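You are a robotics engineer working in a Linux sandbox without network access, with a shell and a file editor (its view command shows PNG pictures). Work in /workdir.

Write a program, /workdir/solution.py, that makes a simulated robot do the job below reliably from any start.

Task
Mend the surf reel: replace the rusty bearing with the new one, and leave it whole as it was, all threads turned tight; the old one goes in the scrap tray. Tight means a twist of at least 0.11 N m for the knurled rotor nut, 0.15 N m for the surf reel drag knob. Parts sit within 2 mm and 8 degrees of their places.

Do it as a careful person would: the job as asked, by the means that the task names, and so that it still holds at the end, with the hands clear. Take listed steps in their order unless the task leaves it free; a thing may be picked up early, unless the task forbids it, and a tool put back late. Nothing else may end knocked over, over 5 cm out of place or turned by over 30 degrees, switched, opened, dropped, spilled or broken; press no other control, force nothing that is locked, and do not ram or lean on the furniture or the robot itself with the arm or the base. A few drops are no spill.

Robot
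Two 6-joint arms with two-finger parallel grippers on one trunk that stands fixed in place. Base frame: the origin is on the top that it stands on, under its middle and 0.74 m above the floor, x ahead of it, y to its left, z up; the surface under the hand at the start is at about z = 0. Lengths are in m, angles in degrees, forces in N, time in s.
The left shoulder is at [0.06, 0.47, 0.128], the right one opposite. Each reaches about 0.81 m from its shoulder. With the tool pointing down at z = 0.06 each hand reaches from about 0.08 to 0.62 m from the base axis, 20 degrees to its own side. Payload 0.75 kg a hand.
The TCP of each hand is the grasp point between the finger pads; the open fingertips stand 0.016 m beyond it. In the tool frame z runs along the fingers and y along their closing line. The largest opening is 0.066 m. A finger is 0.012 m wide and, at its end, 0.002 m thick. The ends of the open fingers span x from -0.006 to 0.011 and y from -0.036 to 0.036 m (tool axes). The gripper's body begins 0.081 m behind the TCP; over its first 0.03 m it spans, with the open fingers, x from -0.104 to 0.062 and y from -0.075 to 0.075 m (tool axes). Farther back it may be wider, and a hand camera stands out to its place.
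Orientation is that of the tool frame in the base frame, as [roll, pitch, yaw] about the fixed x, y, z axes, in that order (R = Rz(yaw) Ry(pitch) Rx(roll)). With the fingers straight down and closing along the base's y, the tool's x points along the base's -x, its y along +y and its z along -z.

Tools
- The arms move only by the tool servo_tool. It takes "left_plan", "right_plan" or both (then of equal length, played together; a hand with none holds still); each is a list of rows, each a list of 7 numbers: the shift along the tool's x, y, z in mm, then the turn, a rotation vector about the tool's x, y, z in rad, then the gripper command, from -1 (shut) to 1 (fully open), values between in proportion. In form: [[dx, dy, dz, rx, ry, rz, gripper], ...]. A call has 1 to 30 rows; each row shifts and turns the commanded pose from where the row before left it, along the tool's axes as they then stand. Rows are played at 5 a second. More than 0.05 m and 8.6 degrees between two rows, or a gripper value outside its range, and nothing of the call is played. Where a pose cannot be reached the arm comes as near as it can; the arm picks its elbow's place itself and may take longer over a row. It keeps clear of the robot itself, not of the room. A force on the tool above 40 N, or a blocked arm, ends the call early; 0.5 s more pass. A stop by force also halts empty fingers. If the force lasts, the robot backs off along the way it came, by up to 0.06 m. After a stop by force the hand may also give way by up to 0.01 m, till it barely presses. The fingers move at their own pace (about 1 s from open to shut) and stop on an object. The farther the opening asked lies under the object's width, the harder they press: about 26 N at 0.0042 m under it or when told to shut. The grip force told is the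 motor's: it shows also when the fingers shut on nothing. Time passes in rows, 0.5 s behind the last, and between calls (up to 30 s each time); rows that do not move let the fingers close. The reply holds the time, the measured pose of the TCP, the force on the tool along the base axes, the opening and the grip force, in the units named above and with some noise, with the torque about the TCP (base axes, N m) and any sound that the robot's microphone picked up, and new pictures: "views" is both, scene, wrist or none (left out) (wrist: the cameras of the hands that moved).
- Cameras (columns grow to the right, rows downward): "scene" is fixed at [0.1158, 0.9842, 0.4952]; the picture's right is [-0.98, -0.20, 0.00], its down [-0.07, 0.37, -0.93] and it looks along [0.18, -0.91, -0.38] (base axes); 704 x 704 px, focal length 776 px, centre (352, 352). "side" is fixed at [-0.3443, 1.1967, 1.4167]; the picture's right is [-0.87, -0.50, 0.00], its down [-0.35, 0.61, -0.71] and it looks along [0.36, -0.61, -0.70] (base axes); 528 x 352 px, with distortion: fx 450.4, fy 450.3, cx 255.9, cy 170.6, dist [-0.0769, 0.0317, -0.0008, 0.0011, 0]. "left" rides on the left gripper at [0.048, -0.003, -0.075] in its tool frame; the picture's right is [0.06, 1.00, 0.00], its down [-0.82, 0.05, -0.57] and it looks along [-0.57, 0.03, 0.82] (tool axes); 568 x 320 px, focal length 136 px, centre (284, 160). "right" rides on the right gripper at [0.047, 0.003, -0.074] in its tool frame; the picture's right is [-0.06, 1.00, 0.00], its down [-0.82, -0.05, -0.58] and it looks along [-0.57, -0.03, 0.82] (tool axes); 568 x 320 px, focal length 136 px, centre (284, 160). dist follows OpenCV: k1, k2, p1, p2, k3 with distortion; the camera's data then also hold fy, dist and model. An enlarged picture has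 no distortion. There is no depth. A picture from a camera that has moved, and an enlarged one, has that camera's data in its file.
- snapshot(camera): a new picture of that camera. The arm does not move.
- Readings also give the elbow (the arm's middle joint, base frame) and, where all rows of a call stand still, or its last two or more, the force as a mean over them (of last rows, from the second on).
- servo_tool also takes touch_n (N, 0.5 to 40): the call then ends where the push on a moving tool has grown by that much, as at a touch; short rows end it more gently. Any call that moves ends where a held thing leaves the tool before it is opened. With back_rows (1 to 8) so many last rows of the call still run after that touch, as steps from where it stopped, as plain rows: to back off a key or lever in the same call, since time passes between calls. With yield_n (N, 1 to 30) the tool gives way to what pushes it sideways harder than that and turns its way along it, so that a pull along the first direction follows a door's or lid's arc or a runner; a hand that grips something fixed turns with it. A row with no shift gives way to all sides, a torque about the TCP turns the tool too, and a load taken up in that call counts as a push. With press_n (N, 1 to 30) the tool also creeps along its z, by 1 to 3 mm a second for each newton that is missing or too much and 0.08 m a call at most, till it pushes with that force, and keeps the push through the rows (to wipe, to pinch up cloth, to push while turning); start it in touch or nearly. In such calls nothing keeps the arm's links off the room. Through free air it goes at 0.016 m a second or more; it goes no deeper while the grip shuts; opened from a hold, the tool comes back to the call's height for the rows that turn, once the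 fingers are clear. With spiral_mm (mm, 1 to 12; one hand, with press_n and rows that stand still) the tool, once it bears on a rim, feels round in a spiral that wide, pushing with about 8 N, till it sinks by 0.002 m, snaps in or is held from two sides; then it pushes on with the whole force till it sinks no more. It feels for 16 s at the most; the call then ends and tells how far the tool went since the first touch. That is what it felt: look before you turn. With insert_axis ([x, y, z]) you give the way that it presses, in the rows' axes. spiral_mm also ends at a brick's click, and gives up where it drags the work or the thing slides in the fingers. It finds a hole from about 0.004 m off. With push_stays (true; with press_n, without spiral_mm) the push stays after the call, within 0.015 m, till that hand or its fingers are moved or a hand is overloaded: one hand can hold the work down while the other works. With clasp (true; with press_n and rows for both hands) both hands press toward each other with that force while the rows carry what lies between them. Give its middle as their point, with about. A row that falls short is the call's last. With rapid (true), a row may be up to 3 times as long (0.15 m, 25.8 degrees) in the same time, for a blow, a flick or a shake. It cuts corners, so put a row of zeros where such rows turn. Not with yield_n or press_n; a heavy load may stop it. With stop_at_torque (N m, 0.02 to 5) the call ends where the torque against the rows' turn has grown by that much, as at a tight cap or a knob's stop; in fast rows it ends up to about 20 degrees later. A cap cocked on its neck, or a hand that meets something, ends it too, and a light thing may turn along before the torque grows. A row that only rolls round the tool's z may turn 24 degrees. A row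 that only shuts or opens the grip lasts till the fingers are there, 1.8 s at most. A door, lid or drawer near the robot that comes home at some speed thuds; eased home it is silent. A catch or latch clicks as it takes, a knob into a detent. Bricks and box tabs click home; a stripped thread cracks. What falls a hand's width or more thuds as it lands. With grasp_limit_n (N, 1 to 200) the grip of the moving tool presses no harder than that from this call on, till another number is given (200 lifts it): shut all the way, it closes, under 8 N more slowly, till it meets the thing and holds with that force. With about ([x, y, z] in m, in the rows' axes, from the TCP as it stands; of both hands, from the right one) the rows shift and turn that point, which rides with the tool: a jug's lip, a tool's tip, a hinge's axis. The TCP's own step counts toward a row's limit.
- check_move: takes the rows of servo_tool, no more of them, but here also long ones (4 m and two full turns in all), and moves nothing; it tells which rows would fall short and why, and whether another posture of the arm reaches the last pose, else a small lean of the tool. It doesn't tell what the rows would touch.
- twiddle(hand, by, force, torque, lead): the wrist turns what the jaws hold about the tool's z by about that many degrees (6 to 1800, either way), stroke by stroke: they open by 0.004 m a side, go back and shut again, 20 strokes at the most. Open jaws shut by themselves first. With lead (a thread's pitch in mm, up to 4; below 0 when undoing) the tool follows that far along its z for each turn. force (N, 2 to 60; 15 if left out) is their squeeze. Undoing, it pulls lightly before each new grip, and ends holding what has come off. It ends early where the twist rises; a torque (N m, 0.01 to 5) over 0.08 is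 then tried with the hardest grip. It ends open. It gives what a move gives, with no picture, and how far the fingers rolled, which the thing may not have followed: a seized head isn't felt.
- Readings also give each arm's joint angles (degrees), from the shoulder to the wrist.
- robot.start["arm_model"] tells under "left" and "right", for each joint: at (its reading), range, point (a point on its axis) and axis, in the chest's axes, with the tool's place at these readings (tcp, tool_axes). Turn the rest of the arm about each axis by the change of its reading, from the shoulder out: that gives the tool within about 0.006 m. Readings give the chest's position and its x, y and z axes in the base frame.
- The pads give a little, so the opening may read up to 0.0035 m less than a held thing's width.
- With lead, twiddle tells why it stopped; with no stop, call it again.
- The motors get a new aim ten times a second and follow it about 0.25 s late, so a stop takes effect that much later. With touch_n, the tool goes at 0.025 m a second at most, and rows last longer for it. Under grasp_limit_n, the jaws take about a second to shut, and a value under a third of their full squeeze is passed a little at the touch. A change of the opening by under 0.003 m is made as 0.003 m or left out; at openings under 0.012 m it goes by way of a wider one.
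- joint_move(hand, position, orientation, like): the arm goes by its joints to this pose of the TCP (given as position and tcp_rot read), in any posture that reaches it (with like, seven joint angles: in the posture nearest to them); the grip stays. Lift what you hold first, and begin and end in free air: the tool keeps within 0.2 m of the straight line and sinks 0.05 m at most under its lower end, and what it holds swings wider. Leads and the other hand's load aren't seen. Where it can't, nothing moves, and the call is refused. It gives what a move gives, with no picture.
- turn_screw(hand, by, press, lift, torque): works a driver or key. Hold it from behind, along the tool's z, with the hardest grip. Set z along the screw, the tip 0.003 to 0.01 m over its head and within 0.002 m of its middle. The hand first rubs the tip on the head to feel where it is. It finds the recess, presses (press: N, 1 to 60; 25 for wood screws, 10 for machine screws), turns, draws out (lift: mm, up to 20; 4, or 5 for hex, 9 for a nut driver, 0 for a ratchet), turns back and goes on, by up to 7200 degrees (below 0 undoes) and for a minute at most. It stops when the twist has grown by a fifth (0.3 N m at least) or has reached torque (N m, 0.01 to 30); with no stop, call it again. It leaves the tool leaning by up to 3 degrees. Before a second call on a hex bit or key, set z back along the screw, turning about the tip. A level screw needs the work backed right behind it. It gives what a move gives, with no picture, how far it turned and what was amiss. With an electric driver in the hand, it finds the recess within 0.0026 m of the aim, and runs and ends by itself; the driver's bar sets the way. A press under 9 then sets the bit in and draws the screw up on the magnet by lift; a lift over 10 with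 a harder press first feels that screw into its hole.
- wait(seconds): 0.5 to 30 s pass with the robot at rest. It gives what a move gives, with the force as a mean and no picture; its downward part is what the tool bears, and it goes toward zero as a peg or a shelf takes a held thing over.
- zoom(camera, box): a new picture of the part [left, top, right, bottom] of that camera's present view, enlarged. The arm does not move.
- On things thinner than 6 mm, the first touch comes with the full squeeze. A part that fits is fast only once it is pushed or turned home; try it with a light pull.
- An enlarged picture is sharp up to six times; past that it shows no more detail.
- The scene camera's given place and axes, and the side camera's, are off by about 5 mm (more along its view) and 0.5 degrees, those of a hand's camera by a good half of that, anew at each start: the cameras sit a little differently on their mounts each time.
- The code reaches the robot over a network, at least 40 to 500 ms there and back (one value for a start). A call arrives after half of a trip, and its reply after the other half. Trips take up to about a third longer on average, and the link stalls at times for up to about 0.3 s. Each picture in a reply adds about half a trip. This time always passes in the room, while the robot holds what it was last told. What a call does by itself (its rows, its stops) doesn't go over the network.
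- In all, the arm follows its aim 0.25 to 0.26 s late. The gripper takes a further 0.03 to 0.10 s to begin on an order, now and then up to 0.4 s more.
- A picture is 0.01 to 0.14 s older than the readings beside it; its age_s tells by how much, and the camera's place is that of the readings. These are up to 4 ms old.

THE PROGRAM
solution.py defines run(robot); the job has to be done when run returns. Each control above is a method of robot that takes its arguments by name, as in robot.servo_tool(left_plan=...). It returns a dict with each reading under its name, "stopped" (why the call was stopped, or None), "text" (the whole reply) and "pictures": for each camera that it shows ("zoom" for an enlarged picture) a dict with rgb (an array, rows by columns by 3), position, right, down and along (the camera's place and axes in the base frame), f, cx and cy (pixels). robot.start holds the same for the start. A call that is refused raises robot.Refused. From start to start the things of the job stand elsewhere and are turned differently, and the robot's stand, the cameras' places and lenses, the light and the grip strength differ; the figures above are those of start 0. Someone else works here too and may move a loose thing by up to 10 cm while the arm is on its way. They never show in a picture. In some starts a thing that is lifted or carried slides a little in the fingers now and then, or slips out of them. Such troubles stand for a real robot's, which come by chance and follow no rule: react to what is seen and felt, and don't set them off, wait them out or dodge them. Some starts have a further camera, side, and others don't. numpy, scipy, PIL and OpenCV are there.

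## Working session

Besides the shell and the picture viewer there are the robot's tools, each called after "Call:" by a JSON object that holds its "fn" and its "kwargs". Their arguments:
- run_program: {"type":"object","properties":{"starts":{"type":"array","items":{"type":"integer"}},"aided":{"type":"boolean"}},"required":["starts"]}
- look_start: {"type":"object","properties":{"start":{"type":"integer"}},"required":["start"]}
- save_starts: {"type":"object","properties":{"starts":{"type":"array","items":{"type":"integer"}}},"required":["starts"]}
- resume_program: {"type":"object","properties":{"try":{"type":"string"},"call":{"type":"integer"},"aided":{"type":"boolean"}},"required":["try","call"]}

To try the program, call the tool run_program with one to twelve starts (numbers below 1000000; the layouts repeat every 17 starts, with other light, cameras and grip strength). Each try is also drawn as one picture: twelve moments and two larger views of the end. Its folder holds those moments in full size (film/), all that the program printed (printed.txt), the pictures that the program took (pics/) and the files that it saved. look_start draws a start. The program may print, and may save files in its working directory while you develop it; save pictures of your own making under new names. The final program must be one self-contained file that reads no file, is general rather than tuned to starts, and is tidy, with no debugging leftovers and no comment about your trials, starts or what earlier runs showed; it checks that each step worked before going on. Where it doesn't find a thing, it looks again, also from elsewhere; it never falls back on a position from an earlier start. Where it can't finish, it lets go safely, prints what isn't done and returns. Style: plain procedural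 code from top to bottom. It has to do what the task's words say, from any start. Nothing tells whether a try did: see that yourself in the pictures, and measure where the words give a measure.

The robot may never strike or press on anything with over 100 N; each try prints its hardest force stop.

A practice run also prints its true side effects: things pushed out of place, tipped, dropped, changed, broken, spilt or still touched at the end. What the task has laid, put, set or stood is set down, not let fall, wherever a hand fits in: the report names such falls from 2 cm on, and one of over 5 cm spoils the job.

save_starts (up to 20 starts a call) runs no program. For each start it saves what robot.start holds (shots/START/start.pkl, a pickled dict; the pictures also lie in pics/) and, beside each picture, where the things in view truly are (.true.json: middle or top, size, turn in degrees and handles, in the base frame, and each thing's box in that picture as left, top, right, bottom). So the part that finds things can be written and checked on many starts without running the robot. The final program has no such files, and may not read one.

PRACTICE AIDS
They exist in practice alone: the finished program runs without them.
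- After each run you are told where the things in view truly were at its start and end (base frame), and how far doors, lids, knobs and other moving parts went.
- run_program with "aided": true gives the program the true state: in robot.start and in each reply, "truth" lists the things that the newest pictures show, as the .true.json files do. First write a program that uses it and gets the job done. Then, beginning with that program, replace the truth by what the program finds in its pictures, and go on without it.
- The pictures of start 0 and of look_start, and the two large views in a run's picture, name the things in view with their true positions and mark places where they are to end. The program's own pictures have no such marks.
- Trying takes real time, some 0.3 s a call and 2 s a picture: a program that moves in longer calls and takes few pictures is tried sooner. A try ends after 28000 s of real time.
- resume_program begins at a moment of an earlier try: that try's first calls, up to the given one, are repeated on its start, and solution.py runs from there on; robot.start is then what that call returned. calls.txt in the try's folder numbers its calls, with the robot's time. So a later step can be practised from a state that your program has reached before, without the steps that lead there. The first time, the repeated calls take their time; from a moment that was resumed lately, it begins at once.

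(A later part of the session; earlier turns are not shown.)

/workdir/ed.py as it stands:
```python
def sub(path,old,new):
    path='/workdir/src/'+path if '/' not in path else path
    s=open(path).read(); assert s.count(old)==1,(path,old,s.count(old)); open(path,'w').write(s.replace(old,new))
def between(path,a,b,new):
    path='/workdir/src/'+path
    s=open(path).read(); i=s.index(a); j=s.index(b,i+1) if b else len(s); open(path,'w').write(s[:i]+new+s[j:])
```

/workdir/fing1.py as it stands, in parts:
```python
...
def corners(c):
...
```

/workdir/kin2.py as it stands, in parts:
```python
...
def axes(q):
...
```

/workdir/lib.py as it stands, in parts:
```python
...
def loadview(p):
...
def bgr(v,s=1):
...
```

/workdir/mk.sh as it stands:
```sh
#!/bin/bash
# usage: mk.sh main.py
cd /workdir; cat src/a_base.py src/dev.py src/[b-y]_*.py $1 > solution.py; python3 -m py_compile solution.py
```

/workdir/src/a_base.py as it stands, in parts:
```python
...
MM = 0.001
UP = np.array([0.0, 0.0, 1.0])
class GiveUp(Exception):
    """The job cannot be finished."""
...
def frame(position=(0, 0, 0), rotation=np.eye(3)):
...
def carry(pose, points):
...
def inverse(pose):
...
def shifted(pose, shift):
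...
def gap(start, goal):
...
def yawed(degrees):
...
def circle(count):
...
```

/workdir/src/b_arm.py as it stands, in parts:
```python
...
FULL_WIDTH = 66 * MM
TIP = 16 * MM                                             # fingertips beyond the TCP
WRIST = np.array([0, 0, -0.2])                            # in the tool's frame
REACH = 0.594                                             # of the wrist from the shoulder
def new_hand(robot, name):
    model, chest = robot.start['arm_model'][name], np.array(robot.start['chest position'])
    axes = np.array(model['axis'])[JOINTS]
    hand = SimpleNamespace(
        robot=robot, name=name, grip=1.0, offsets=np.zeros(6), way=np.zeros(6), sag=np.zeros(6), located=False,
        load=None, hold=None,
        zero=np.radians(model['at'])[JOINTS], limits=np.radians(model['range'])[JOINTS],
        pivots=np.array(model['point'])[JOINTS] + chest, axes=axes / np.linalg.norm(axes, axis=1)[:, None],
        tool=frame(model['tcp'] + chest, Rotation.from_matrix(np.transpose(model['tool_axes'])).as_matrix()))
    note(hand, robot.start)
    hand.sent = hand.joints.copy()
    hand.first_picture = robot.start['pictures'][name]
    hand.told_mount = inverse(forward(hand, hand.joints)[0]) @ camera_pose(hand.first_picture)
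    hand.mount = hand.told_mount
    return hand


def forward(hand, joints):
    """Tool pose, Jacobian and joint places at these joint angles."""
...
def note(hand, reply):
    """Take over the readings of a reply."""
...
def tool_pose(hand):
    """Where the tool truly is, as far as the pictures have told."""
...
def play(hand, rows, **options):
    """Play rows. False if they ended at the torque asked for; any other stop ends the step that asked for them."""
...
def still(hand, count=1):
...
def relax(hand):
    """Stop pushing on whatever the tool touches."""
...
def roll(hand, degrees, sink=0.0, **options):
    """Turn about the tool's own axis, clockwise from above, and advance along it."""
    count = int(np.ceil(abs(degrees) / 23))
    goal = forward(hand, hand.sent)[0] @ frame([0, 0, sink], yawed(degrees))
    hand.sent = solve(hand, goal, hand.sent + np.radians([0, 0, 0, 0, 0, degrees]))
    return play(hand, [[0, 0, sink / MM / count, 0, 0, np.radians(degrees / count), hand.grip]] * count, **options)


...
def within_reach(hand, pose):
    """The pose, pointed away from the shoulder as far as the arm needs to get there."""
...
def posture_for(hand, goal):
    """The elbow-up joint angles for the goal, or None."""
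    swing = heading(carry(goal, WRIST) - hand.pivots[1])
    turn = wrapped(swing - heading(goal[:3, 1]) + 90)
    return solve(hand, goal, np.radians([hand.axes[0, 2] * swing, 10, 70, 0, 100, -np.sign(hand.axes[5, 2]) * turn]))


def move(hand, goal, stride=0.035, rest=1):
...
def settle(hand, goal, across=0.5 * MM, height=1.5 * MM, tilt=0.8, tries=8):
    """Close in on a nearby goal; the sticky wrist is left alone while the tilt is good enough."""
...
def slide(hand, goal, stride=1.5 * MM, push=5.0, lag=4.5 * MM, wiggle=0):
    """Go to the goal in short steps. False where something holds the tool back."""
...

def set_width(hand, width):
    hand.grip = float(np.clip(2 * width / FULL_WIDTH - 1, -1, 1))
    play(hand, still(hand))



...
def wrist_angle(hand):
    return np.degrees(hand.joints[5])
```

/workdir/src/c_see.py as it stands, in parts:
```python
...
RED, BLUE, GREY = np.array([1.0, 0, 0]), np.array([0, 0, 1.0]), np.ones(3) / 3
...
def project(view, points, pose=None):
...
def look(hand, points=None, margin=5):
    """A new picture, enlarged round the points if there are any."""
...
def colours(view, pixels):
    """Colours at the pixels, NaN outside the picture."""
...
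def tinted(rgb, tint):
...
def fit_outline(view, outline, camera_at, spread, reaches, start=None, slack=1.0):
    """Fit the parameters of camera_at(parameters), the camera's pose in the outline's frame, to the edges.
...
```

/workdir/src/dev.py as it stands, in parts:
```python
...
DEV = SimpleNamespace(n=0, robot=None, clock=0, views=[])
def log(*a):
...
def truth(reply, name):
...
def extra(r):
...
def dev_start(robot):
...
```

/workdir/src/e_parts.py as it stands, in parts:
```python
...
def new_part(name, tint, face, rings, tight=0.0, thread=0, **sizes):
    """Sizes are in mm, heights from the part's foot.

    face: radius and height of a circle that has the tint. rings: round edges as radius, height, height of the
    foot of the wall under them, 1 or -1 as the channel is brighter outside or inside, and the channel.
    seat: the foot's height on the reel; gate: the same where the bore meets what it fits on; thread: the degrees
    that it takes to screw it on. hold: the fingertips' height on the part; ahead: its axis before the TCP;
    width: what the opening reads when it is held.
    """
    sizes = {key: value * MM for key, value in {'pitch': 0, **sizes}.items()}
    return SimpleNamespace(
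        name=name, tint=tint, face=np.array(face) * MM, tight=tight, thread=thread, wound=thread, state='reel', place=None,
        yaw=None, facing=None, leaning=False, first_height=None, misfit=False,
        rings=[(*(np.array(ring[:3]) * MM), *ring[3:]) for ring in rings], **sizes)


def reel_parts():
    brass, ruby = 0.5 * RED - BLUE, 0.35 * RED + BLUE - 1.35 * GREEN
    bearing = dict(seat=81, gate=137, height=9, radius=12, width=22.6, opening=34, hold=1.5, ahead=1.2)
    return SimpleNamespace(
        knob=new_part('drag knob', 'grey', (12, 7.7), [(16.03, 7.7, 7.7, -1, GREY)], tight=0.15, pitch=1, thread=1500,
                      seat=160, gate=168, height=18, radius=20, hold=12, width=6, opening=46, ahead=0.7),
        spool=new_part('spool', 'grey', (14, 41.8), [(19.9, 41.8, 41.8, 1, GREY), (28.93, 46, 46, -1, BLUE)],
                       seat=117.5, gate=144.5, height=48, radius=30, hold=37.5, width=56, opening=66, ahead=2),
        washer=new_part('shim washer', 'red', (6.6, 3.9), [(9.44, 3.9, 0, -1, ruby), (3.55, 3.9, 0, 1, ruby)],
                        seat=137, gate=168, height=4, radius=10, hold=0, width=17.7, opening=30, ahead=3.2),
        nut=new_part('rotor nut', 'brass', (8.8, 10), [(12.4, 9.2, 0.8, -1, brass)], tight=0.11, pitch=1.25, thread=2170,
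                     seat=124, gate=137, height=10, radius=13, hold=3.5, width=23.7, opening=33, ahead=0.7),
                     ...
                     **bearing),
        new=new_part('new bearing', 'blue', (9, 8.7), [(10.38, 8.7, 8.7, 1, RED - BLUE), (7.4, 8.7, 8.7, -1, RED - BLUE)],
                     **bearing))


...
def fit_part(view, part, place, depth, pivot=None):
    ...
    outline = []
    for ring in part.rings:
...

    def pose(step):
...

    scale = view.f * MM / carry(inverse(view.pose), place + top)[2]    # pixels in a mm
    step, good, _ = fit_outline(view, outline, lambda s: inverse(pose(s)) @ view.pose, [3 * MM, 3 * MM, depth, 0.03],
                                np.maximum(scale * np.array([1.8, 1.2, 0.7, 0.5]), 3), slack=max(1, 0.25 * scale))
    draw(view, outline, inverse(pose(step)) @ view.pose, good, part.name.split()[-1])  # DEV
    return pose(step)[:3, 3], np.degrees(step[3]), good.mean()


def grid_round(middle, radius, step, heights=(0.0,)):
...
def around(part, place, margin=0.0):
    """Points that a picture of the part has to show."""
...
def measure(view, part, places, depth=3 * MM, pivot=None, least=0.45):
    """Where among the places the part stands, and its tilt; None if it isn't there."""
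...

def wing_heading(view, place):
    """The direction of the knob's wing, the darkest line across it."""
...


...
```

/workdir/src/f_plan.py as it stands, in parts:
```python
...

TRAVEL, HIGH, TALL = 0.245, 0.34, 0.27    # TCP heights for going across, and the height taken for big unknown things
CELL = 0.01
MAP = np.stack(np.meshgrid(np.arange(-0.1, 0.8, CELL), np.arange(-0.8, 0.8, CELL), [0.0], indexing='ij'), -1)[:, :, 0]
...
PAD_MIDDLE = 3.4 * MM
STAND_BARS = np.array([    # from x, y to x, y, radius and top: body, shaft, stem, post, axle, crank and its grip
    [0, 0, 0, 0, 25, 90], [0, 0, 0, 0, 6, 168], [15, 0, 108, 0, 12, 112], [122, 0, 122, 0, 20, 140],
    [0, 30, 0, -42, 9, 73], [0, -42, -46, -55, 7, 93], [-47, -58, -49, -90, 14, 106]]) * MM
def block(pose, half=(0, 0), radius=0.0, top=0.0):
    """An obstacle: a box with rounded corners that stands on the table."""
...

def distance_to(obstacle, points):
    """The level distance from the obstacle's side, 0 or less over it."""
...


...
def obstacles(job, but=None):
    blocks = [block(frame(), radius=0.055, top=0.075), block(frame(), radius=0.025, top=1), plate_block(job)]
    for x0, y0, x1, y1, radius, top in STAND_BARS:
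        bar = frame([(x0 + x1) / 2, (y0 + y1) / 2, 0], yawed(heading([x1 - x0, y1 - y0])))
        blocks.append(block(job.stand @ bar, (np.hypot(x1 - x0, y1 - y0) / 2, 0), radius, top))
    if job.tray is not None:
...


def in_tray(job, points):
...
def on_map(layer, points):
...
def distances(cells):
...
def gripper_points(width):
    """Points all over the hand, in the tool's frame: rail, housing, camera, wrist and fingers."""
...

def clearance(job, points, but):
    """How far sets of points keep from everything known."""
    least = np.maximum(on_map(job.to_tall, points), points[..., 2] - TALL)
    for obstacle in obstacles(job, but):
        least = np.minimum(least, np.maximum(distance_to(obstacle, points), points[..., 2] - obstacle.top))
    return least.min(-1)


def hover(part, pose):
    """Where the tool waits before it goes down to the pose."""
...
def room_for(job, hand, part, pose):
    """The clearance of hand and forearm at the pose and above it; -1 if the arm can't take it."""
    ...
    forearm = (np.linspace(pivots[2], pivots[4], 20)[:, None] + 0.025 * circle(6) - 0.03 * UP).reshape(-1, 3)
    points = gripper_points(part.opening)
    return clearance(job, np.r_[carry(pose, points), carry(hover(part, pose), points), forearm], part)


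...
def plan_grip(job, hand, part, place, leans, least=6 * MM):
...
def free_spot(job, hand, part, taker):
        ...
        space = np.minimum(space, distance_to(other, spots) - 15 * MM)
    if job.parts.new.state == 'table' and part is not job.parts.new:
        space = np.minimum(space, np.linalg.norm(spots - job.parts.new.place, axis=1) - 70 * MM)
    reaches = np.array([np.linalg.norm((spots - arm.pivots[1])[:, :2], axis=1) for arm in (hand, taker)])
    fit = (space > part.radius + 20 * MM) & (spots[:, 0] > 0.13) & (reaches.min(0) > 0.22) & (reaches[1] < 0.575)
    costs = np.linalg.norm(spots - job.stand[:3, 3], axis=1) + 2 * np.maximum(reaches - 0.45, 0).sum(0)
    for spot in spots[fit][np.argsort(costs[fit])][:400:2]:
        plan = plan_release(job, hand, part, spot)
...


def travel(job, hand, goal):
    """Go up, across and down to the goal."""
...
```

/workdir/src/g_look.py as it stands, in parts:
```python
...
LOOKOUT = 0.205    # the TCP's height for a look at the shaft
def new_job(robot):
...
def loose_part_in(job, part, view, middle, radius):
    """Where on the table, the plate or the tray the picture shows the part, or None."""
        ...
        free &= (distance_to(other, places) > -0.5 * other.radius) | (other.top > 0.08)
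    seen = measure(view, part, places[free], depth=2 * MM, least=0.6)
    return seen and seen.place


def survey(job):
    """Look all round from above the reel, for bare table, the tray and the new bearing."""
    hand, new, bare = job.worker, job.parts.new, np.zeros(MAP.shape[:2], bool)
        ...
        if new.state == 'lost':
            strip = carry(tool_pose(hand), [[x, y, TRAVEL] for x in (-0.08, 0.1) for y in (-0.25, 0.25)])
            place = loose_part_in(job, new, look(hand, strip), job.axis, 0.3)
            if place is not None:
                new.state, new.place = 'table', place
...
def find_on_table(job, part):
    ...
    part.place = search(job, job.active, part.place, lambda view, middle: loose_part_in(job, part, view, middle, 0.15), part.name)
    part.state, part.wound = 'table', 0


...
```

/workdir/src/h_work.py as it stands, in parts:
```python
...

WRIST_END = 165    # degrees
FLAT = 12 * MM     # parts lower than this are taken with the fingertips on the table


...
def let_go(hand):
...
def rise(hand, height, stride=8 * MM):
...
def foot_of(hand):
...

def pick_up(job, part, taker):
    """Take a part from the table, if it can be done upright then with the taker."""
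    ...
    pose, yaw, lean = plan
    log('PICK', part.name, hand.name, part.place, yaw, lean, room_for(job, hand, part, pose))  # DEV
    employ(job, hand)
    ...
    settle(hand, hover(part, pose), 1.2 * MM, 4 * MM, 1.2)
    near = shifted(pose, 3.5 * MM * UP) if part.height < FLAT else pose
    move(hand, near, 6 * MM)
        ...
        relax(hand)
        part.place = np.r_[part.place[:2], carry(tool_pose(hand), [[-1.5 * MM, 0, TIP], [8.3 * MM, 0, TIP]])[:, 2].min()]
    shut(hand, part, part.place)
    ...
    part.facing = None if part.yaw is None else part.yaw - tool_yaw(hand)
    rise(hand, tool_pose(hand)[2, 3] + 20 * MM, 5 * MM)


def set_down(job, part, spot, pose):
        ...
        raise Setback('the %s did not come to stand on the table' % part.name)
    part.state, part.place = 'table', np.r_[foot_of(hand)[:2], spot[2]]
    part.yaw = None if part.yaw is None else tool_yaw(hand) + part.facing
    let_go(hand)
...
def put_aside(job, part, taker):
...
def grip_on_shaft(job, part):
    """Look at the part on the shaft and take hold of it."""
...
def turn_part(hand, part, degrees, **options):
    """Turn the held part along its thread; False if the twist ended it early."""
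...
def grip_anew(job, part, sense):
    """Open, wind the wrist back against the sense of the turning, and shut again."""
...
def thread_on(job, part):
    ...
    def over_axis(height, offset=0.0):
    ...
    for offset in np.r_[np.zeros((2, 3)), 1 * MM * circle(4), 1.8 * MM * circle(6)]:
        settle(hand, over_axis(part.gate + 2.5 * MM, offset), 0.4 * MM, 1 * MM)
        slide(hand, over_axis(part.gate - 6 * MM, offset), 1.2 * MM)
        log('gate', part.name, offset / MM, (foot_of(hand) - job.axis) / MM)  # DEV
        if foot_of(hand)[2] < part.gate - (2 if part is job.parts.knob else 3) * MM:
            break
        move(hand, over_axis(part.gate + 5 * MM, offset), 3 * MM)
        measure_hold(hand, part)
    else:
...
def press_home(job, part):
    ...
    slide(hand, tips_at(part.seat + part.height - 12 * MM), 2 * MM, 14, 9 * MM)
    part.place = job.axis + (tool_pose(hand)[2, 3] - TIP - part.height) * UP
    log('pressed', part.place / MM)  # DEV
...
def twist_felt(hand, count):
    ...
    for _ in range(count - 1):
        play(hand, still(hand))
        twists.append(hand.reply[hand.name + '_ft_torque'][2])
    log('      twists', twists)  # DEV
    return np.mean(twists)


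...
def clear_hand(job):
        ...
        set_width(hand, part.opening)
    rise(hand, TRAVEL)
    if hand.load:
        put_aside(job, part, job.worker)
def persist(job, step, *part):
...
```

```bash
cd /workdir && cat > t.py <<'EOF'
exec(open('lib.py').read())
ims=[]
for n in (7,9,11,13,15,17,19,20,29):
    v=loadview('runs/032_start6/views/%03d.pkl'%n); im=bgr(v.rgb)
    u=project(v,np.array([.1135,-.0228,.009])); 
    if abs(u).max()<3000: cv2.circle(im,tuple(int(k) for k in u),18,(0,255,0),1)
    cv2.putText(im,str(n),(5,20),0,.7,(0,255,255),2); ims.append(im)
cv2.imwrite('v/a.png',np.vstack([np.hstack(ims[i:i+3]) for i in (0,3,6)]))
EOF
python3 t.py
```

```text
(no output)
```

View /workdir/v/a.png

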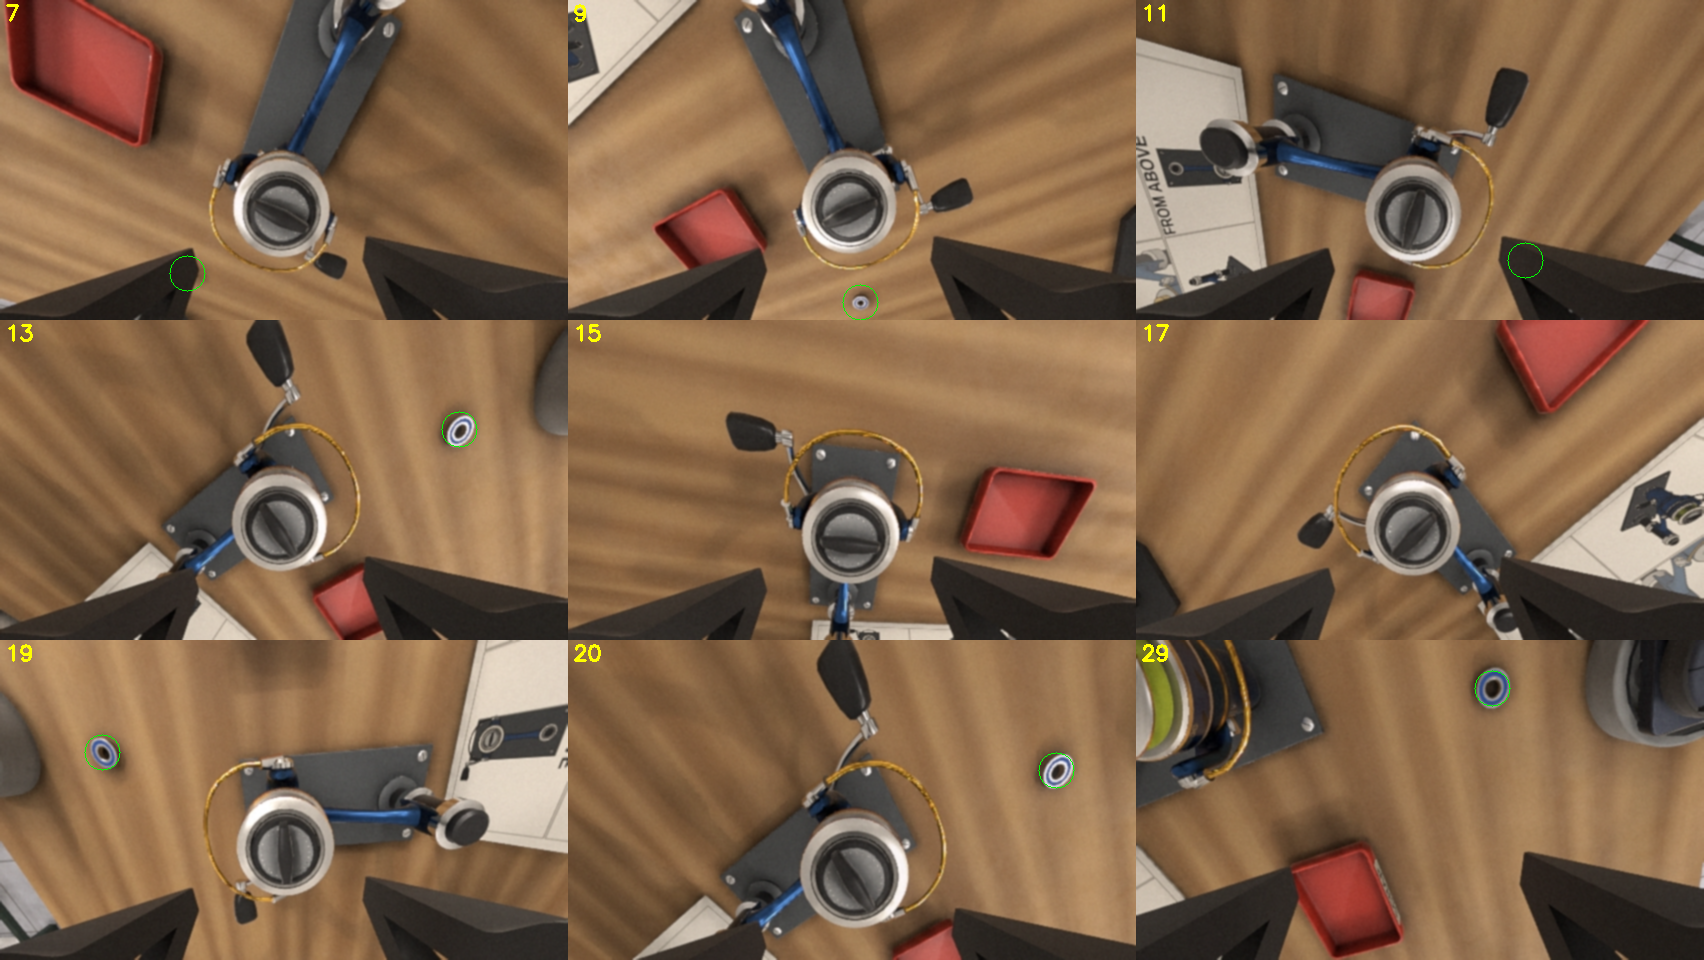

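```bash
cd /workdir && cat > e.py <<'EOF'
from ed import *
# A: wrist sense
sub('b_arm.py',"    note(hand, robot.start)\n","    hand.sense = np.sign(hand.axes[5] @ hand.tool[:3, 2])\n    note(hand, robot.start)\n")
sub('b_arm.py',"np.radians([0, 0, 0, 0, 0, degrees]))","np.radians([0, 0, 0, 0, 0, hand.sense * degrees]))")
sub('b_arm.py',"-np.sign(hand.axes[5, 2]) * turn]))","hand.sense * turn]))")
sub('b_arm.py',"    return np.degrees(hand.joints[5])","    return hand.sense * np.degrees(hand.joints[5])")
sub('b_arm.py',"    play(hand, still(hand))\n\n\n\ndef tool_yaw","    play(hand, still(hand))\n\n\ndef tool_yaw")
sub('b_arm.py',"def set_width(hand, width):",'''def dip(hand, depth):
    """Lower the tool by the shoulder alone, so that no other joint slips and takes it aside."""
    joints = hand.joints + hand.offsets
    slide(hand, forward(hand, joints - np.eye(6)[1] * depth / forward(hand, joints)[1][2, 1])[0], 1.2 * MM)


def set_width(hand, width):''')
sub('b_arm.py',"TIP = 16 * MM                                             # fingertips beyond the TCP\n","TIP, TOUCH = 16 * MM, 17.3 * MM                           # fingertips beyond the TCP, as seen and as felt\n")
# B: radii
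sub('e_parts.py',"[(9.44, 3.9, 0, -1, ruby), (3.55, 3.9, 0, 1, ruby)]","[(9.5, 3.9, 0, -1, ruby), (3.57, 3.9, 0, 1, ruby)]")
sub('e_parts.py',"[(10.38, 8.7, 8.7, 1, RED - BLUE), (7.4, 8.7, 8.7, -1, RED - BLUE)]","[(10.47, 8.7, 8.7, 1, RED - BLUE), (7.47, 8.7, 8.7, -1, RED - BLUE)]")
sub('e_parts.py',"[(12.4, 9.2, 0.8, -1, brass)]","[(12.68, 9.2, 0.8, -1, brass)]")
sub('h_work.py',"[[-1.5 * MM, 0, TIP], [8.3 * MM, 0, TIP]]","[[-1.5 * MM, 0, TOUCH], [8.3 * MM, 0, TOUCH]]")
sub('h_work.py',"(tool_pose(hand)[2, 3] - TIP - part.height) * UP","(tool_pose(hand)[2, 3] - TOUCH - part.height) * UP")
sub('h_work.py',"near = shifted(pose, 3.5 * MM * UP) if","near = shifted(pose, 4.5 * MM * UP) if")
# D: tilt
sub('e_parts.py','''    step, good, _ = fit_outline(view, outline, lambda s: inverse(pose(s)) @ view.pose, [3 * MM, 3 * MM, depth, 0.03],
                                np.maximum(scale * np.array([1.8, 1.2, 0.7, 0.5]), 3), slack=max(1, 0.25 * scale))
''','''    fits = [fit_outline(view, outline, lambda s: inverse(pose(s)) @ view.pose, [3 * MM, 3 * MM, depth, 0.05],
                        np.maximum(scale * np.array(reaches), 3), slack=max(1, 0.25 * scale))
            for reaches in ((1.8, 1.2, 0.7, 0.5), (3.5, 2.5, 1.8, 1.2, 0.7, 0.5))]
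    step, good, _ = fits[int(fits[1][1].mean() > fits[0][1].mean() + 0.05)]
''')
# C: gate
sub('h_work.py','''        settle(hand, over_axis(part.gate + 2.5 * MM, offset), 0.4 * MM, 1 * MM)
        slide(hand, over_axis(part.gate - 6 * MM, offset), 1.2 * MM)
        log('gate', part.name, offset / MM, (foot_of(hand) - job.axis) / MM)  # DEV
        if foot_of(hand)[2] < part.gate - (2 if part is job.parts.knob else 3) * MM:
            break
        move(hand, over_axis(part.gate + 5 * MM, offset), 3 * MM)
''','''        settle(hand, over_axis(part.gate + 3.5 * MM, offset), 0.35 * MM, 2 * MM)
        log('above', part.name, (foot_of(hand) - job.axis) / MM)  # DEV
        dip(hand, foot_of(hand)[2] - part.gate + 6 * MM)
        log('gate', part.name, offset / MM, (foot_of(hand) - job.axis) / MM)  # DEV
        if foot_of(hand)[2] < part.gate - 2 * MM:
            break
        relax(hand)
        move(hand, over_axis(part.gate + 6 * MM, offset), 3 * MM)
''')
# E: specks
sub('e_parts.py',"def wing_heading(view, place):",'''def specks(view, part, places):
    """The few places where something of the part's size lies on bare table."""
    inner, outer = (tinted(colours(view, project(view, places[:, None] + ring)), 'wood').mean(1) for ring in (
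        0.6 * part.radius * circle(8) + part.face[1] * UP, (part.radius + part.height + 6 * MM) * circle(12)))
    scores, found = (1 - inner) * outer ** 2, []
    while len(found) < 3 and scores.max() > 0.55:
        found.append(places[scores.argmax()])
        scores[np.linalg.norm(places - found[-1], axis=1) < 0.03] = 0
    return found


def wing_heading(view, place):''')
sub('g_look.py','''    seen = measure(view, part, places[free], depth=2 * MM, least=0.6)
    return seen and seen.place
''','''    seen = measure(view, part, places[free], depth=2 * MM, least=0.6)
    for speck in specks(view, part, places[free]):
        seen = seen or measure(look(job.active, around(part, speck, 15 * MM)), part, grid_round(speck, 12 * MM, 1.5 * MM),
                               depth=2 * MM, least=0.6)
    return seen and seen.place
''')
sub('g_look.py','''            strip = carry(tool_pose(hand), [[x, y, TRAVEL] for x in (-0.08, 0.1) for y in (-0.25, 0.25)])
            place = loose_part_in(job, new, look(hand, strip), job.axis, 0.3)
''','''            place = loose_part_in(job, new, view, job.axis, 0.3)
''')
EOF
python3 e.py && cat > t.py <<'EOF'
exec(open('lib.py').read())
import shutil; shutil.rmtree('fits',ignore_errors=True)
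P=reel_parts()
for n in range(6,20,2):
    v=loadview('runs/032_start6/views/%03d.pkl'%n); print(n,np.round(specks(v,P.new,grid_round(np.array([.2875,-.0823,0]),.3,.002)),3).tolist())
def inhand(run,n,part,z):
    v=loadview('runs/%s/views/%03d.pkl'%(run,n)); foot=carry(v.tool,[.002,0,z*MM])
    seen=measure(v,part,grid_round(foot,6*MM,MM,np.arange(-6,5,2)*MM),2*MM,v.tool[:3,1],.3)
    print('    ->',seen and (carry(inverse(v.tool),seen.place)/MM).round(1))
for n,p,z in ((57,P.rotor,40),(58,P.rotor,40),(48,P.new,17),(62,P.nut,17),(68,P.nut,17),(78,P.washer,17),(81,P.spool,50)): inhand('032_start6',n,p,z)
for n,p,z in ((40,P.rotor,40),(36,P.new,17),(44,P.nut,17),(49,P.washer,17),(52,P.spool,53)): inhand('031_start3',n,p,z)
EOF
python3 t.py
```

```text
6 [[0.207, -0.206, 0.0], [0.259, -0.244, 0.0], [0.121, -0.018, 0.0]]
8 [[0.215, -0.182, 0.0], [0.109, -0.03, 0.0], [0.139, -0.158, 0.0]]
10 [[0.225, -0.172, 0.0], [0.223, -0.138, 0.0], [0.135, -0.034, 0.0]]
12 [[0.111, -0.028, 0.0], [0.233, -0.158, 0.0], [0.259, -0.112, 0.0]]
14 [[0.238, -0.192, 0.0], [0.244, -0.16, 0.0], [0.41, -0.21, 0.0]]
16 [[0.242, -0.194, 0.0], [0.284, -0.256, 0.0]]
18 [[0.223, -0.214, 0.0], [0.109, -0.028, 0.0], [0.142, -0.2, 0.0]]
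measure rotor 57 like 0.73 share 0.85 [285.7 -80.7 183.9] -1.5
    -> [ 2.1  0.  38.8]
measure rotor 58 like 0.78 share 0.79 [286. -85. 132.] -0.4
    -> [ 2.4  0.1 38.8]
measure new bearing 48 like 0.99 share 0.92 [286.9 -82.7 182.2] -0.3
    -> [ 0.4 -0.2 16.8]
measure rotor nut 62 like 0.83 share 0.73 [283.6 -88.  179.4] -0.6
    -> [ 1.5 -0.1 17.1]
measure rotor nut 68 like 0.71 share 0.73 [287.1 -83.2 135. ] -0.3
    -> [ 1.5 -0.1 17.1]
measure shim washer 78 like 0.67 share 0.72 [285.8 -81.3 180.7] -0.3
    -> [ 2.6  0.1 17.1]
measure spool 81 like 0.91 share 0.84 [289.2 -82.5 181.6] 0.5
    -> [ 2.6  0.4 49.8]
measure rotor 40 like 0.70 share 0.79 [310.7 -94.4 181.4] 0.1
    -> [ 1.8 -0.3 41.3]
measure new bearing 36 like 1.00 share 0.98 [310.3 -94.1 182.2] -0.2
    -> [ 0.2 -0.1 16.9]
measure rotor nut 44 like 0.77 share 0.88 [314.3 -94.8 178.8] 2.1
    -> [ 0.5 -0.1 17.2]
measure shim washer 49 like 0.70 share 0.62 [312.4 -94.4 179. ] -0.1
    -> [ 3.2  0.  17.2]
measure spool 52 like 0.96 share 0.85 [312.3 -91.4 180.9] -0.3
    -> [ 0.7 -0.5 53.8]
```

```bash
cd /workdir && cat > e.py <<'EOF'
from ed import *
sub('g_look.py','''    for speck in specks(view, part, places[free]):
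''','''    sight = places + (view.pose[:3, 3] - places) * 0.09 / view.pose[2, 3]
    free &= np.min([distance_to(obstacle, sight) for obstacle in obstacles(job, part) if obstacle.top > 0.08], 0) > 8 * MM
    for speck in specks(view, part, places[free]):
''')
EOF
python3 e.py; cat > fake.py <<'EOF'
exec(open('/workdir/lib.py').read())
import json
class R: pass
def fake(k):
    r=R(); r.start=pickle.load(open('/workdir/shots/%d/start.pkl'%k,'rb'))
    job=new_job(r); T={}
    for f in glob.glob('/workdir/shots/%d/pics/*.true.json'%k):
        d=json.load(open(f)); d=d['things'] if isinstance(d,dict) else d
        for t in d: T[t['name']]=t
    L=[(.24,.02,.229,-.115),(.29,-.18,.482,-.169),(.24,.02,.253,-.124),(.29,-.08,.354,-.172),(.29,-.08,.34,.004),(.24,.02,.367,-.12),(.29,-.08,.116,-.021),(.29,.02,.425,-.065),(.19,-.08,.172,-.167),(.29,.02,.3,-.123),(.19,-.08,.177,-.246),(.29,-.03,.225,-.113),(.24,-.08,.192,-.004),(.24,-.08,.235,.001),(.19,.02,.11,-.193),(.19,.02,.196,-.172),(.19,-.03,.122,-.27)][k]
    job.stand=frame([L[0],L[1],0]); job.axis=job.stand[:3,3]; job.worker=job.left if L[1]>0 else job.right; job.active=job.worker
    job.tray=frame([L[0],L[1]+.19,0],yawed(90))
    for p in vars(job.parts).values(): p.place=job.axis+p.seat*UP
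    job.parts.new.state='table'; job.parts.new.place=np.array([L[2],L[3],0])
    lf=T.get('leaflet'); c=lf['centre']
    tall=distance_to(block(frame([c[0],c[1],0],yawed(lf['yaw'])),(.21,.096)),MAP)<=0
    tall|=(MAP[...,1]<-.6)|(MAP[...,0]>.68)
    job.to_tall=distances(tall)
    known=np.min([distance_to(o,MAP) for o in obstacles(job)],0)<.01
    job.to_clutter=distances(tall|known|in_tray(job,MAP)); job.leaf=c
    return job
EOF
cat > t.py <<'EOF'
exec(open('fake.py').read())
import time
for k in range(17):
    job=fake(k); P=job.parts
    for p in (P.knob,P.spool,P.washer,P.nut,P.rotor,P.old): p.state='lost'
    out=[]
    for h in (job.right,job.left):
        for leans in ((0,),(-15,15,-30,30)):
            pl=plan_grip(job,h,P.new,P.new.place,leans)
            out.append(None if not pl else (pl[1],pl[2],round(room_for(job,h,P.new,pl[0])/MM)))
    print(k,job.worker.name,job.leaf,out)
EOF
python3 t.py
```

```text
0 left [0.529, 0.33, 0.133] [None, (105, -15, 9), None, None]Traceback (most recent call last):
  File "/workdir/t.py", line 4, in <module>
    job=fake(k); P=job.parts
  File "<string>", line 15, in fake
TypeError: 'NoneType' object is not subscriptable
```

```bash
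cd /workdir && sed -i "s/lf=T.get('leaflet'); c=lf\['centre'\]/lf=T.get('leaflet') or dict(centre=[.53,L[1]+.29,.13],yaw=-90); c=lf['centre']/" fake.py && python3 t.py
```

```text
0 left [0.529, 0.33, 0.133] [None, (105, -15, 9), None, None]
1 right [0.53, 0.10999999999999999, 0.13] [None, (315, 30, 25), None, None]
2 left [0.496, 0.337, 0.133] [(285, 0, 20), (90, -15, 20), None, None]
3 right [0.53, 0.20999999999999996, 0.13] [(285, 0, 16), (300, 15, 25), None, None]
4 right [0.589, 0.15, 0.133] [(90, 0, 9), (120, 15, 18), (90, 0, 9), (105, 15, 19)]
5 left [0.513, 0.241, 0.133] [(60, 0, 30), (90, -15, 40), None, (300, -30, 7)]
6 right [0.53, 0.20999999999999996, 0.13] [(75, 0, 16), (120, -15, 25), (210, 0, 19), (285, 15, 19)]
7 left [0.508, 0.323, 0.133] [(315, 0, 11), (300, 15, 23), None, None]
8 right [0.505, 0.203, 0.133] [None, None, None, None]
9 left [0.61, 0.223, 0.133] [(285, 0, 17), (90, -15, 18), None, None]
10 right [0.38, 0.29, 0.133] [(330, 0, 21), (60, -15, 22), None, None]
11 right [0.458, 0.364, 0.133] [None, None, None, None]
12 right [0.496, 0.272, 0.133] [(90, 0, 10), (90, 15, 24), (270, 0, 9), (255, -15, 17)]
13 right [0.492, 0.064, 0.133] [None, (90, 15, 18), None, (90, 15, 18)]
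14 left [0.402, 0.313, 0.133] [(105, 0, 22), (90, -15, 29), None, (270, -30, 7)]
15 left [0.414, 0.419, 0.133] [(75, 0, 32), (90, -15, 22), None, (240, -30, 9)]
16 right [0.439, 0.343, 0.133] [(90, 0, 29), (90, -15, 56), None, None]
```

```bash
cd /workdir && cat > e.py <<'EOF'
from ed import *
between('f_plan.py','STAND_BARS = np.array([','def distance_to','''STAND_BARS = np.array([    # from x, y to x, y, radius, top and underside: body, shaft, stem, post, axle, crank and its grip
    [0, 0, 0, 0, 25, 90, 0], [0, 0, 0, 0, 6, 168, 0], [15, 0, 108, 0, 12, 112, 0], [122, 0, 122, 0, 20, 140, 0],
    [0, 30, 0, -42, 9, 73, 54], [0, -42, -46, -55, 7, 93, 56], [-47, -58, -49, -90, 14, 106, 74]]) * MM
BACK_OFF = frame([0, 0, -0.06])    # the tool comes to the table and leaves it along its own axis


def block(pose, half=(0, 0), radius=0.0, top=0.0, underside=0.0):
    """An obstacle: a box with rounded corners."""
    return SimpleNamespace(into=inverse(pose), half=half, radius=radius, top=top, underside=underside or -1)


''')
sub('f_plan.py',"for x0, y0, x1, y1, radius, top in STAND_BARS:","for x0, y0, x1, y1, *sizes in STAND_BARS:")
sub('f_plan.py',"/ 2, 0), radius, top))","/ 2, 0), *sizes))")
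sub('f_plan.py','''def clearance(job, points, but):
    """How far sets of points keep from everything known."""
    least = np.maximum(on_map(job.to_tall, points), points[..., 2] - TALL)
    for obstacle in obstacles(job, but):
        least = np.minimum(least, np.maximum(distance_to(obstacle, points), points[..., 2] - obstacle.top))
''','''def clearance(job, points, but, rising=False):
    """How far sets of points keep from everything known, where they are or on their way straight up."""
    heights = points[..., 2]
    least = np.maximum(on_map(job.to_tall, points), heights - TALL)
    for obstacle in obstacles(job, but):
        beyond = heights - obstacle.top if rising else np.maximum(heights - obstacle.top, obstacle.underside - heights)
        least = np.minimum(least, np.maximum(distance_to(obstacle, points), beyond))
''')
sub('f_plan.py','''    points = gripper_points(part.opening)
    return clearance(job, np.r_[carry(pose, points), carry(hover(part, pose), points), forearm], part)
''','''    points, stops = gripper_points(part.opening), (pose, hover(part, pose))
    return min(clearance(job, np.vstack([forearm] + [carry(stop, points) for stop in stops]), part),
               clearance(job, np.vstack([carry(stop @ BACK_OFF, points) for stop in stops]), part, rising=True))
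''')
sub('f_plan.py','''    if job.parts.new.state == 'table' and part is not job.parts.new:
        space = np.minimum(space, np.linalg.norm(spots - job.parts.new.place, axis=1) - 70 * MM)
''','')
sub('f_plan.py','''    for spot in spots[fit]''','''    for other in vars(job.parts).values():
        if other.state == 'table' and other.stray:
            costs += 5 * np.maximum(0.13 + part.radius - np.linalg.norm(spots - other.place, axis=1), 0)
    for spot in spots[fit]''')
between('f_plan.py','def travel(job','\0','') if False else None
s=open('src/f_plan.py').read(); i=s.index('def travel(job')
s=s[:i]+'''def withdraw(hand, height):
    """Take the tool up to the height, a low one first along its own axis."""
    start = tool_pose(hand)
    if start[2, 3] < LOW:
        start = start @ BACK_OFF
        move(hand, start, 0.015, 0)
    if start[2, 3] < height - 0.01:
        move(hand, shifted(start, (height - start[2, 3]) * UP), 0.025, 0)


def travel(job, hand, goal):
    """Go up, across and down to the goal."""
    start = tool_pose(hand)
    way = gap(start, within_reach(hand, goal))
    if np.linalg.norm(way[:2]) > 8 * MM or np.linalg.norm(way[3:]) > np.radians(10):
        height = HIGH if on_map(job.to_tall, np.linspace(start[:3, 3], goal[:3, 3], 30)).min() < 0.13 else TRAVEL
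        entry = goal @ BACK_OFF if goal[2, 3] < LOW else goal
        withdraw(hand, height)
        if entry[2, 3] < height - 0.01:
            move(hand, shifted(entry, (height - entry[2, 3]) * UP))
        if goal[2, 3] < LOW:
            move(hand, entry, 0.025)
    move(hand, goal, 0.02)
'''
s=s.replace("TRAVEL, HIGH, TALL = 0.245, 0.34, 0.27    # TCP heights for going across, and the height taken for big unknown things","LOW, TRAVEL, HIGH = 0.095, 0.245, 0.34    # TCP heights: at work on the table, and for going across\nTALL = 0.27                               # the height taken for big unknown things")
open('src/f_plan.py','w').write(s)
sub('e_parts.py',"misfit=False,","misfit=False, stray=True,")
sub('g_look.py',"    part.state, part.wound = 'table', 0\n","    part.state, part.wound, part.stray = 'table', 0, True\n")
sub('h_work.py',"    part.state, part.place = 'table', np.r_[foot_of(hand)[:2], spot[2]]\n","    part.state, part.place, part.stray = 'table', np.r_[foot_of(hand)[:2], spot[2]], False\n")
sub('h_work.py',"    rise(hand, TRAVEL)\n    if hand.load:","    withdraw(hand, TRAVEL)\n    if hand.load:")
between('h_work.py','def pick_up(job','    log(\'PICK\'','''def plan_pick(job, part, taker):
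    """A hand that can take the part from the table, upright if it can be done, and its plan."""
    other = job.left if taker is job.right else job.right
    for hand, leans in ((taker, (0,)), (other, (0,)), (taker, LEANS), (other, LEANS)):
        plan = plan_grip(job, hand, part, part.place, leans)
        if plan:
            return (hand, *plan)
    return None


def make_room(job, part):
    """Move the nearest neighbour away from a part that no hand can get at."""
    part.stray = True
    for other in sorted(vars(job.parts).values(), key=lambda other: np.linalg.norm(other.place - part.place)):
        if (other is not part and other.state == 'table' and not in_tray(job, other.place)
                and np.linalg.norm(other.place - part.place) < 0.12 + other.radius and plan_pick(job, other, job.worker)):
            persist(job, shift_aside, other)
            return
    raise GiveUp('no hand can get at the ' + part.name)


def shift_aside(job, part):
    pick_up(job, part, job.worker)
    put_aside(job, part, job.worker)


def pick_up(job, part, taker):
    """Take a part from the table."""
    for _ in range(5):
        plan = plan_pick(job, part, taker)
        if plan:
            break
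        make_room(job, part)
    else:
        raise GiveUp('there is no room round the ' + part.name)
    hand, pose, yaw, lean = plan
''')
sub('h_work.py',"WRIST_END = 165    # degrees\n","WRIST_END = 165    # degrees\nLEANS = (-15, 15, -30, 30, -38)\n")
sub('h_work.py',"    rise(hand, tool_pose(hand)[2, 3] + 20 * MM, 5 * MM)\n","    rise(hand, tool_pose(hand)[2, 3] + 10 * MM, 5 * MM)\n")
EOF
python3 e.py && cat > t.py <<'EOF'
exec(open('fake.py').read())
import time
from multiprocessing import Pool
def cov(a):
    k,x,y=a; job=J[k]; P=job.parts; P.new.place=job.axis+[x,y,0]
    if min(distance_to(o,P.new.place) for o in obstacles(job,P.new) if o.underside<0)<.014 or in_tray(job,P.new.place) or on_map(job.to_tall,P.new.place)<.02: return '#'
    pl=plan_pick(job,P.new,job.worker)
    return 'X' if not pl else {0:'.',15:'1',30:'3',38:'4'}[abs(pl[3])] if pl[0] is job.worker else {0:',',15:'a',30:'b',38:'c'}[abs(pl[3])]
J={}
for k in range(17):
    job=J[k]=fake(k); P=job.parts
    for p in (P.knob,P.spool,P.washer,P.nut,P.rotor,P.old): p.state='lost'
    t=time.time(); pl=plan_pick(job,P.new,job.worker)
    print(k,job.worker.name,pl and (pl[0].name,pl[2],pl[3],round(room_for(job,pl[0],P.new,pl[1])/MM)),round(time.time()-t,1))
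with Pool(os.cpu_count()) as pool:
  for k in (3,14):
    xs=np.arange(.26,-.17,-.02); ys=np.arange(.16,-.23,-.02)
    r=pool.map(cov,[(k,x,y) for x in xs for y in ys])
    for i,x in enumerate(xs): print('%5.2f'%x,' '.join(r[i*len(ys):(i+1)*len(ys)]))
    print()
EOF
nproc; time OMP_NUM_THREADS=1 python3 t.py
```

```text
2
0 left ('right', 105, -15, 9) 0.1
1 right ('right', 315, 30, 25) 0.1
2 left ('right', 285, 0, 20) 0.0
3 right ('right', 285, 0, 16) 0.0
4 right ('right', 90, 0, 9) 0.0
5 left ('right', 60, 0, 30) 0.0
6 right ('right', 75, 0, 16) 0.0
7 left ('right', 315, 0, 11) 0.0
8 right ('right', 135, -30, 11) 0.1
9 left ('right', 285, 0, 17) 0.0
10 right ('right', 330, 0, 21) 0.0
11 right ('right', 0, -38, 18) 0.1
12 right ('right', 90, 0, 10) 0.0
13 right ('right', 90, 15, 18) 0.1
14 left ('right', 105, 0, 22) 0.0
15 left ('right', 75, 0, 32) 0.0
16 right ('right', 90, 0, 29) 0.0
 0.26 # # # # # # 3 1 1 1 1 1 . . . . . . . .
 0.24 # # # # # # 3 1 1 1 1 . . . . . . . . .
 0.22 # # # # # # 3 4 3 . . . . . . . . . . .
 0.20 # # # # # # X 3 1 . . . . . . . . . . .
 0.18 # # # # # # X 4 1 1 1 . . . . . . . . .
 0.16 # # # # # # # # # # # 1 . . . . . . . .
 0.14 # # # # # # # # # # # 3 . . . . . . . .
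 0.12 b 3 3 3 X X # # # # # 3 . . . . . . . .
 0.10 3 3 3 3 3 X # # # # # 3 1 . . . . . . .
 0.08 a 1 1 1 3 X # # # # # 1 1 . . . . . . .
 0.06 X , , 1 1 c # # # # # 1 1 . . . . . . .
 0.04 # # # . 1 1 # # # # # 4 1 1 . . . . . .
 0.02 # # # . 1 b # # # # # X 3 1 . . . . . .
 0.00 # # # . 1 b # # # # # X 3 3 1 . . . . .
-0.02 # # # . . b # # # # # X 3 3 3 1 . . . .
-0.04 # # # . . 1 # # # # # X X 3 3 1 . . . .
-0.06 1 . . . . . 1 3 3 3 3 3 3 3 3 1 . . . .
-0.08 . . . . . . . . 1 1 3 3 3 3 3 1 . . . .
-0.10 . . . . . . . . . 1 1 1 1 1 1 . . . . .
-0.12 . . . . . . . . . . . 1 1 1 . . . . . .
-0.14 . . . . . . . . . . . . . . . . . . . .
-0.16 . . . . . . . . . . . . . . . . . . . .

 0.26 # # # # # # b b a a a , , , , , , , , ,
 0.24 # # # # # b b a a a , , , , , , , , , ,
 0.22 # # # # # X b b a a , , , , , , , , , ,
 0.20 # # # # # X b b a , , , , , , , , , , ,
 0.18 # # # # # X X b a a a , , , , , , , , ,
 0.16 # # # # # X # # # # # a , , , , , , , ,
 0.14 # # # # # X # # # # # b , , , , , , , ,
 0.12 # # # # # X # # # # # b , , , , , , , ,
 0.10 # # # # # X # # # # # b a , , , , , , ,
 0.08 X X X X X X # # # # # a a , , , , , , ,
 0.06 X X X X 4 X # # # # # a a . , , , , , ,
 0.04 # # # X X X # # # # # c a a , , , , , ,
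 0.02 # # # X 1 4 # # # # # X b a , , , , , ,
 0.00 # # # . 1 3 # # # # # X b b a , , , , ,
-0.02 # # # . . 3 # # # # # X b b b a , , , ,
-0.04 # # # . . 1 # # # # # X X b b a , , , ,
-0.06 1 . . . . . 1 X X X X X X b b a , , , ,
-0.08 . . . . . . . . 1 X X X c b b a , , , ,
-0.10 . . . . . . . 3 X X X X b a a , , , , ,
-0.12 . . . . . . 1 3 X X X X c b . , , , , ,
-0.14 . . . . . . 1 # # # # # c b , , , , , ,
-0.16 . . . . . 1 # # # # # # # a , , , , , ,

real	0m20.358s
user	0m35.009s
sys	0m2.317s
```

```bash
cd /workdir; cat > x.py <<'EOF'


def steps_of(job, part, step, count, tag, limit=9):
    hand = job.worker
    for i in range(count):
        if abs(wrist_angle(hand) + step) > WRIST_END:
            grip_anew(job, part, np.sign(step))
        turn_part(hand, part, step)
        tw = [hand.reply[hand.name + '_ft_torque'][2]]; heard = extra(hand.reply)
        for _ in range(3):
            play(hand, still(hand)); tw.append(hand.reply[hand.name + '_ft_torque'][2]); heard += extra(hand.reply)
        t = truth(hand.robot.snapshot(camera=hand.name), 'surf reel drag knob' if part is job.parts.knob else 'knurled rotor nut') if i % 3 == 2 else None
        log('X', tag, '%.1f' % part.wound, tw, '%.3f' % np.mean(tw[1:]), 'w', hand.width, t and t['yaw'], heard or '')
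        if np.mean(tw[1:]) * np.sign(step) > limit or any('crack' in h for h in heard):
            break


def run(robot):
    dev_start(robot)
    job = new_job(robot); P = job.parts
    persist(job, find_reel); persist(job, survey)
    for part in (P.knob, P.nut):
        grip_on_shaft(job, part)
        grip_anew(job, part, -1)
        steps_of(job, part, -6, 24, 'undo')
        grip_anew(job, part, 1)
        steps_of(job, part, 6, 60, 'do', part.tight * 1.3 + 0.03)
        grip_anew(job, part, -1)
        steps_of(job, part, -6, 12, 'undo')
        grip_anew(job, part, 1)
        steps_of(job, part, 6, 45, 'over', 0.7)
        let_go(job.worker); rise(job.worker, LOOKOUT)
        if part is P.knob:
            for p in (P.knob, P.spool, P.washer):
                persist(job, take_off, p)
EOF
./mk.sh x.py
```

```text
(no output)
```

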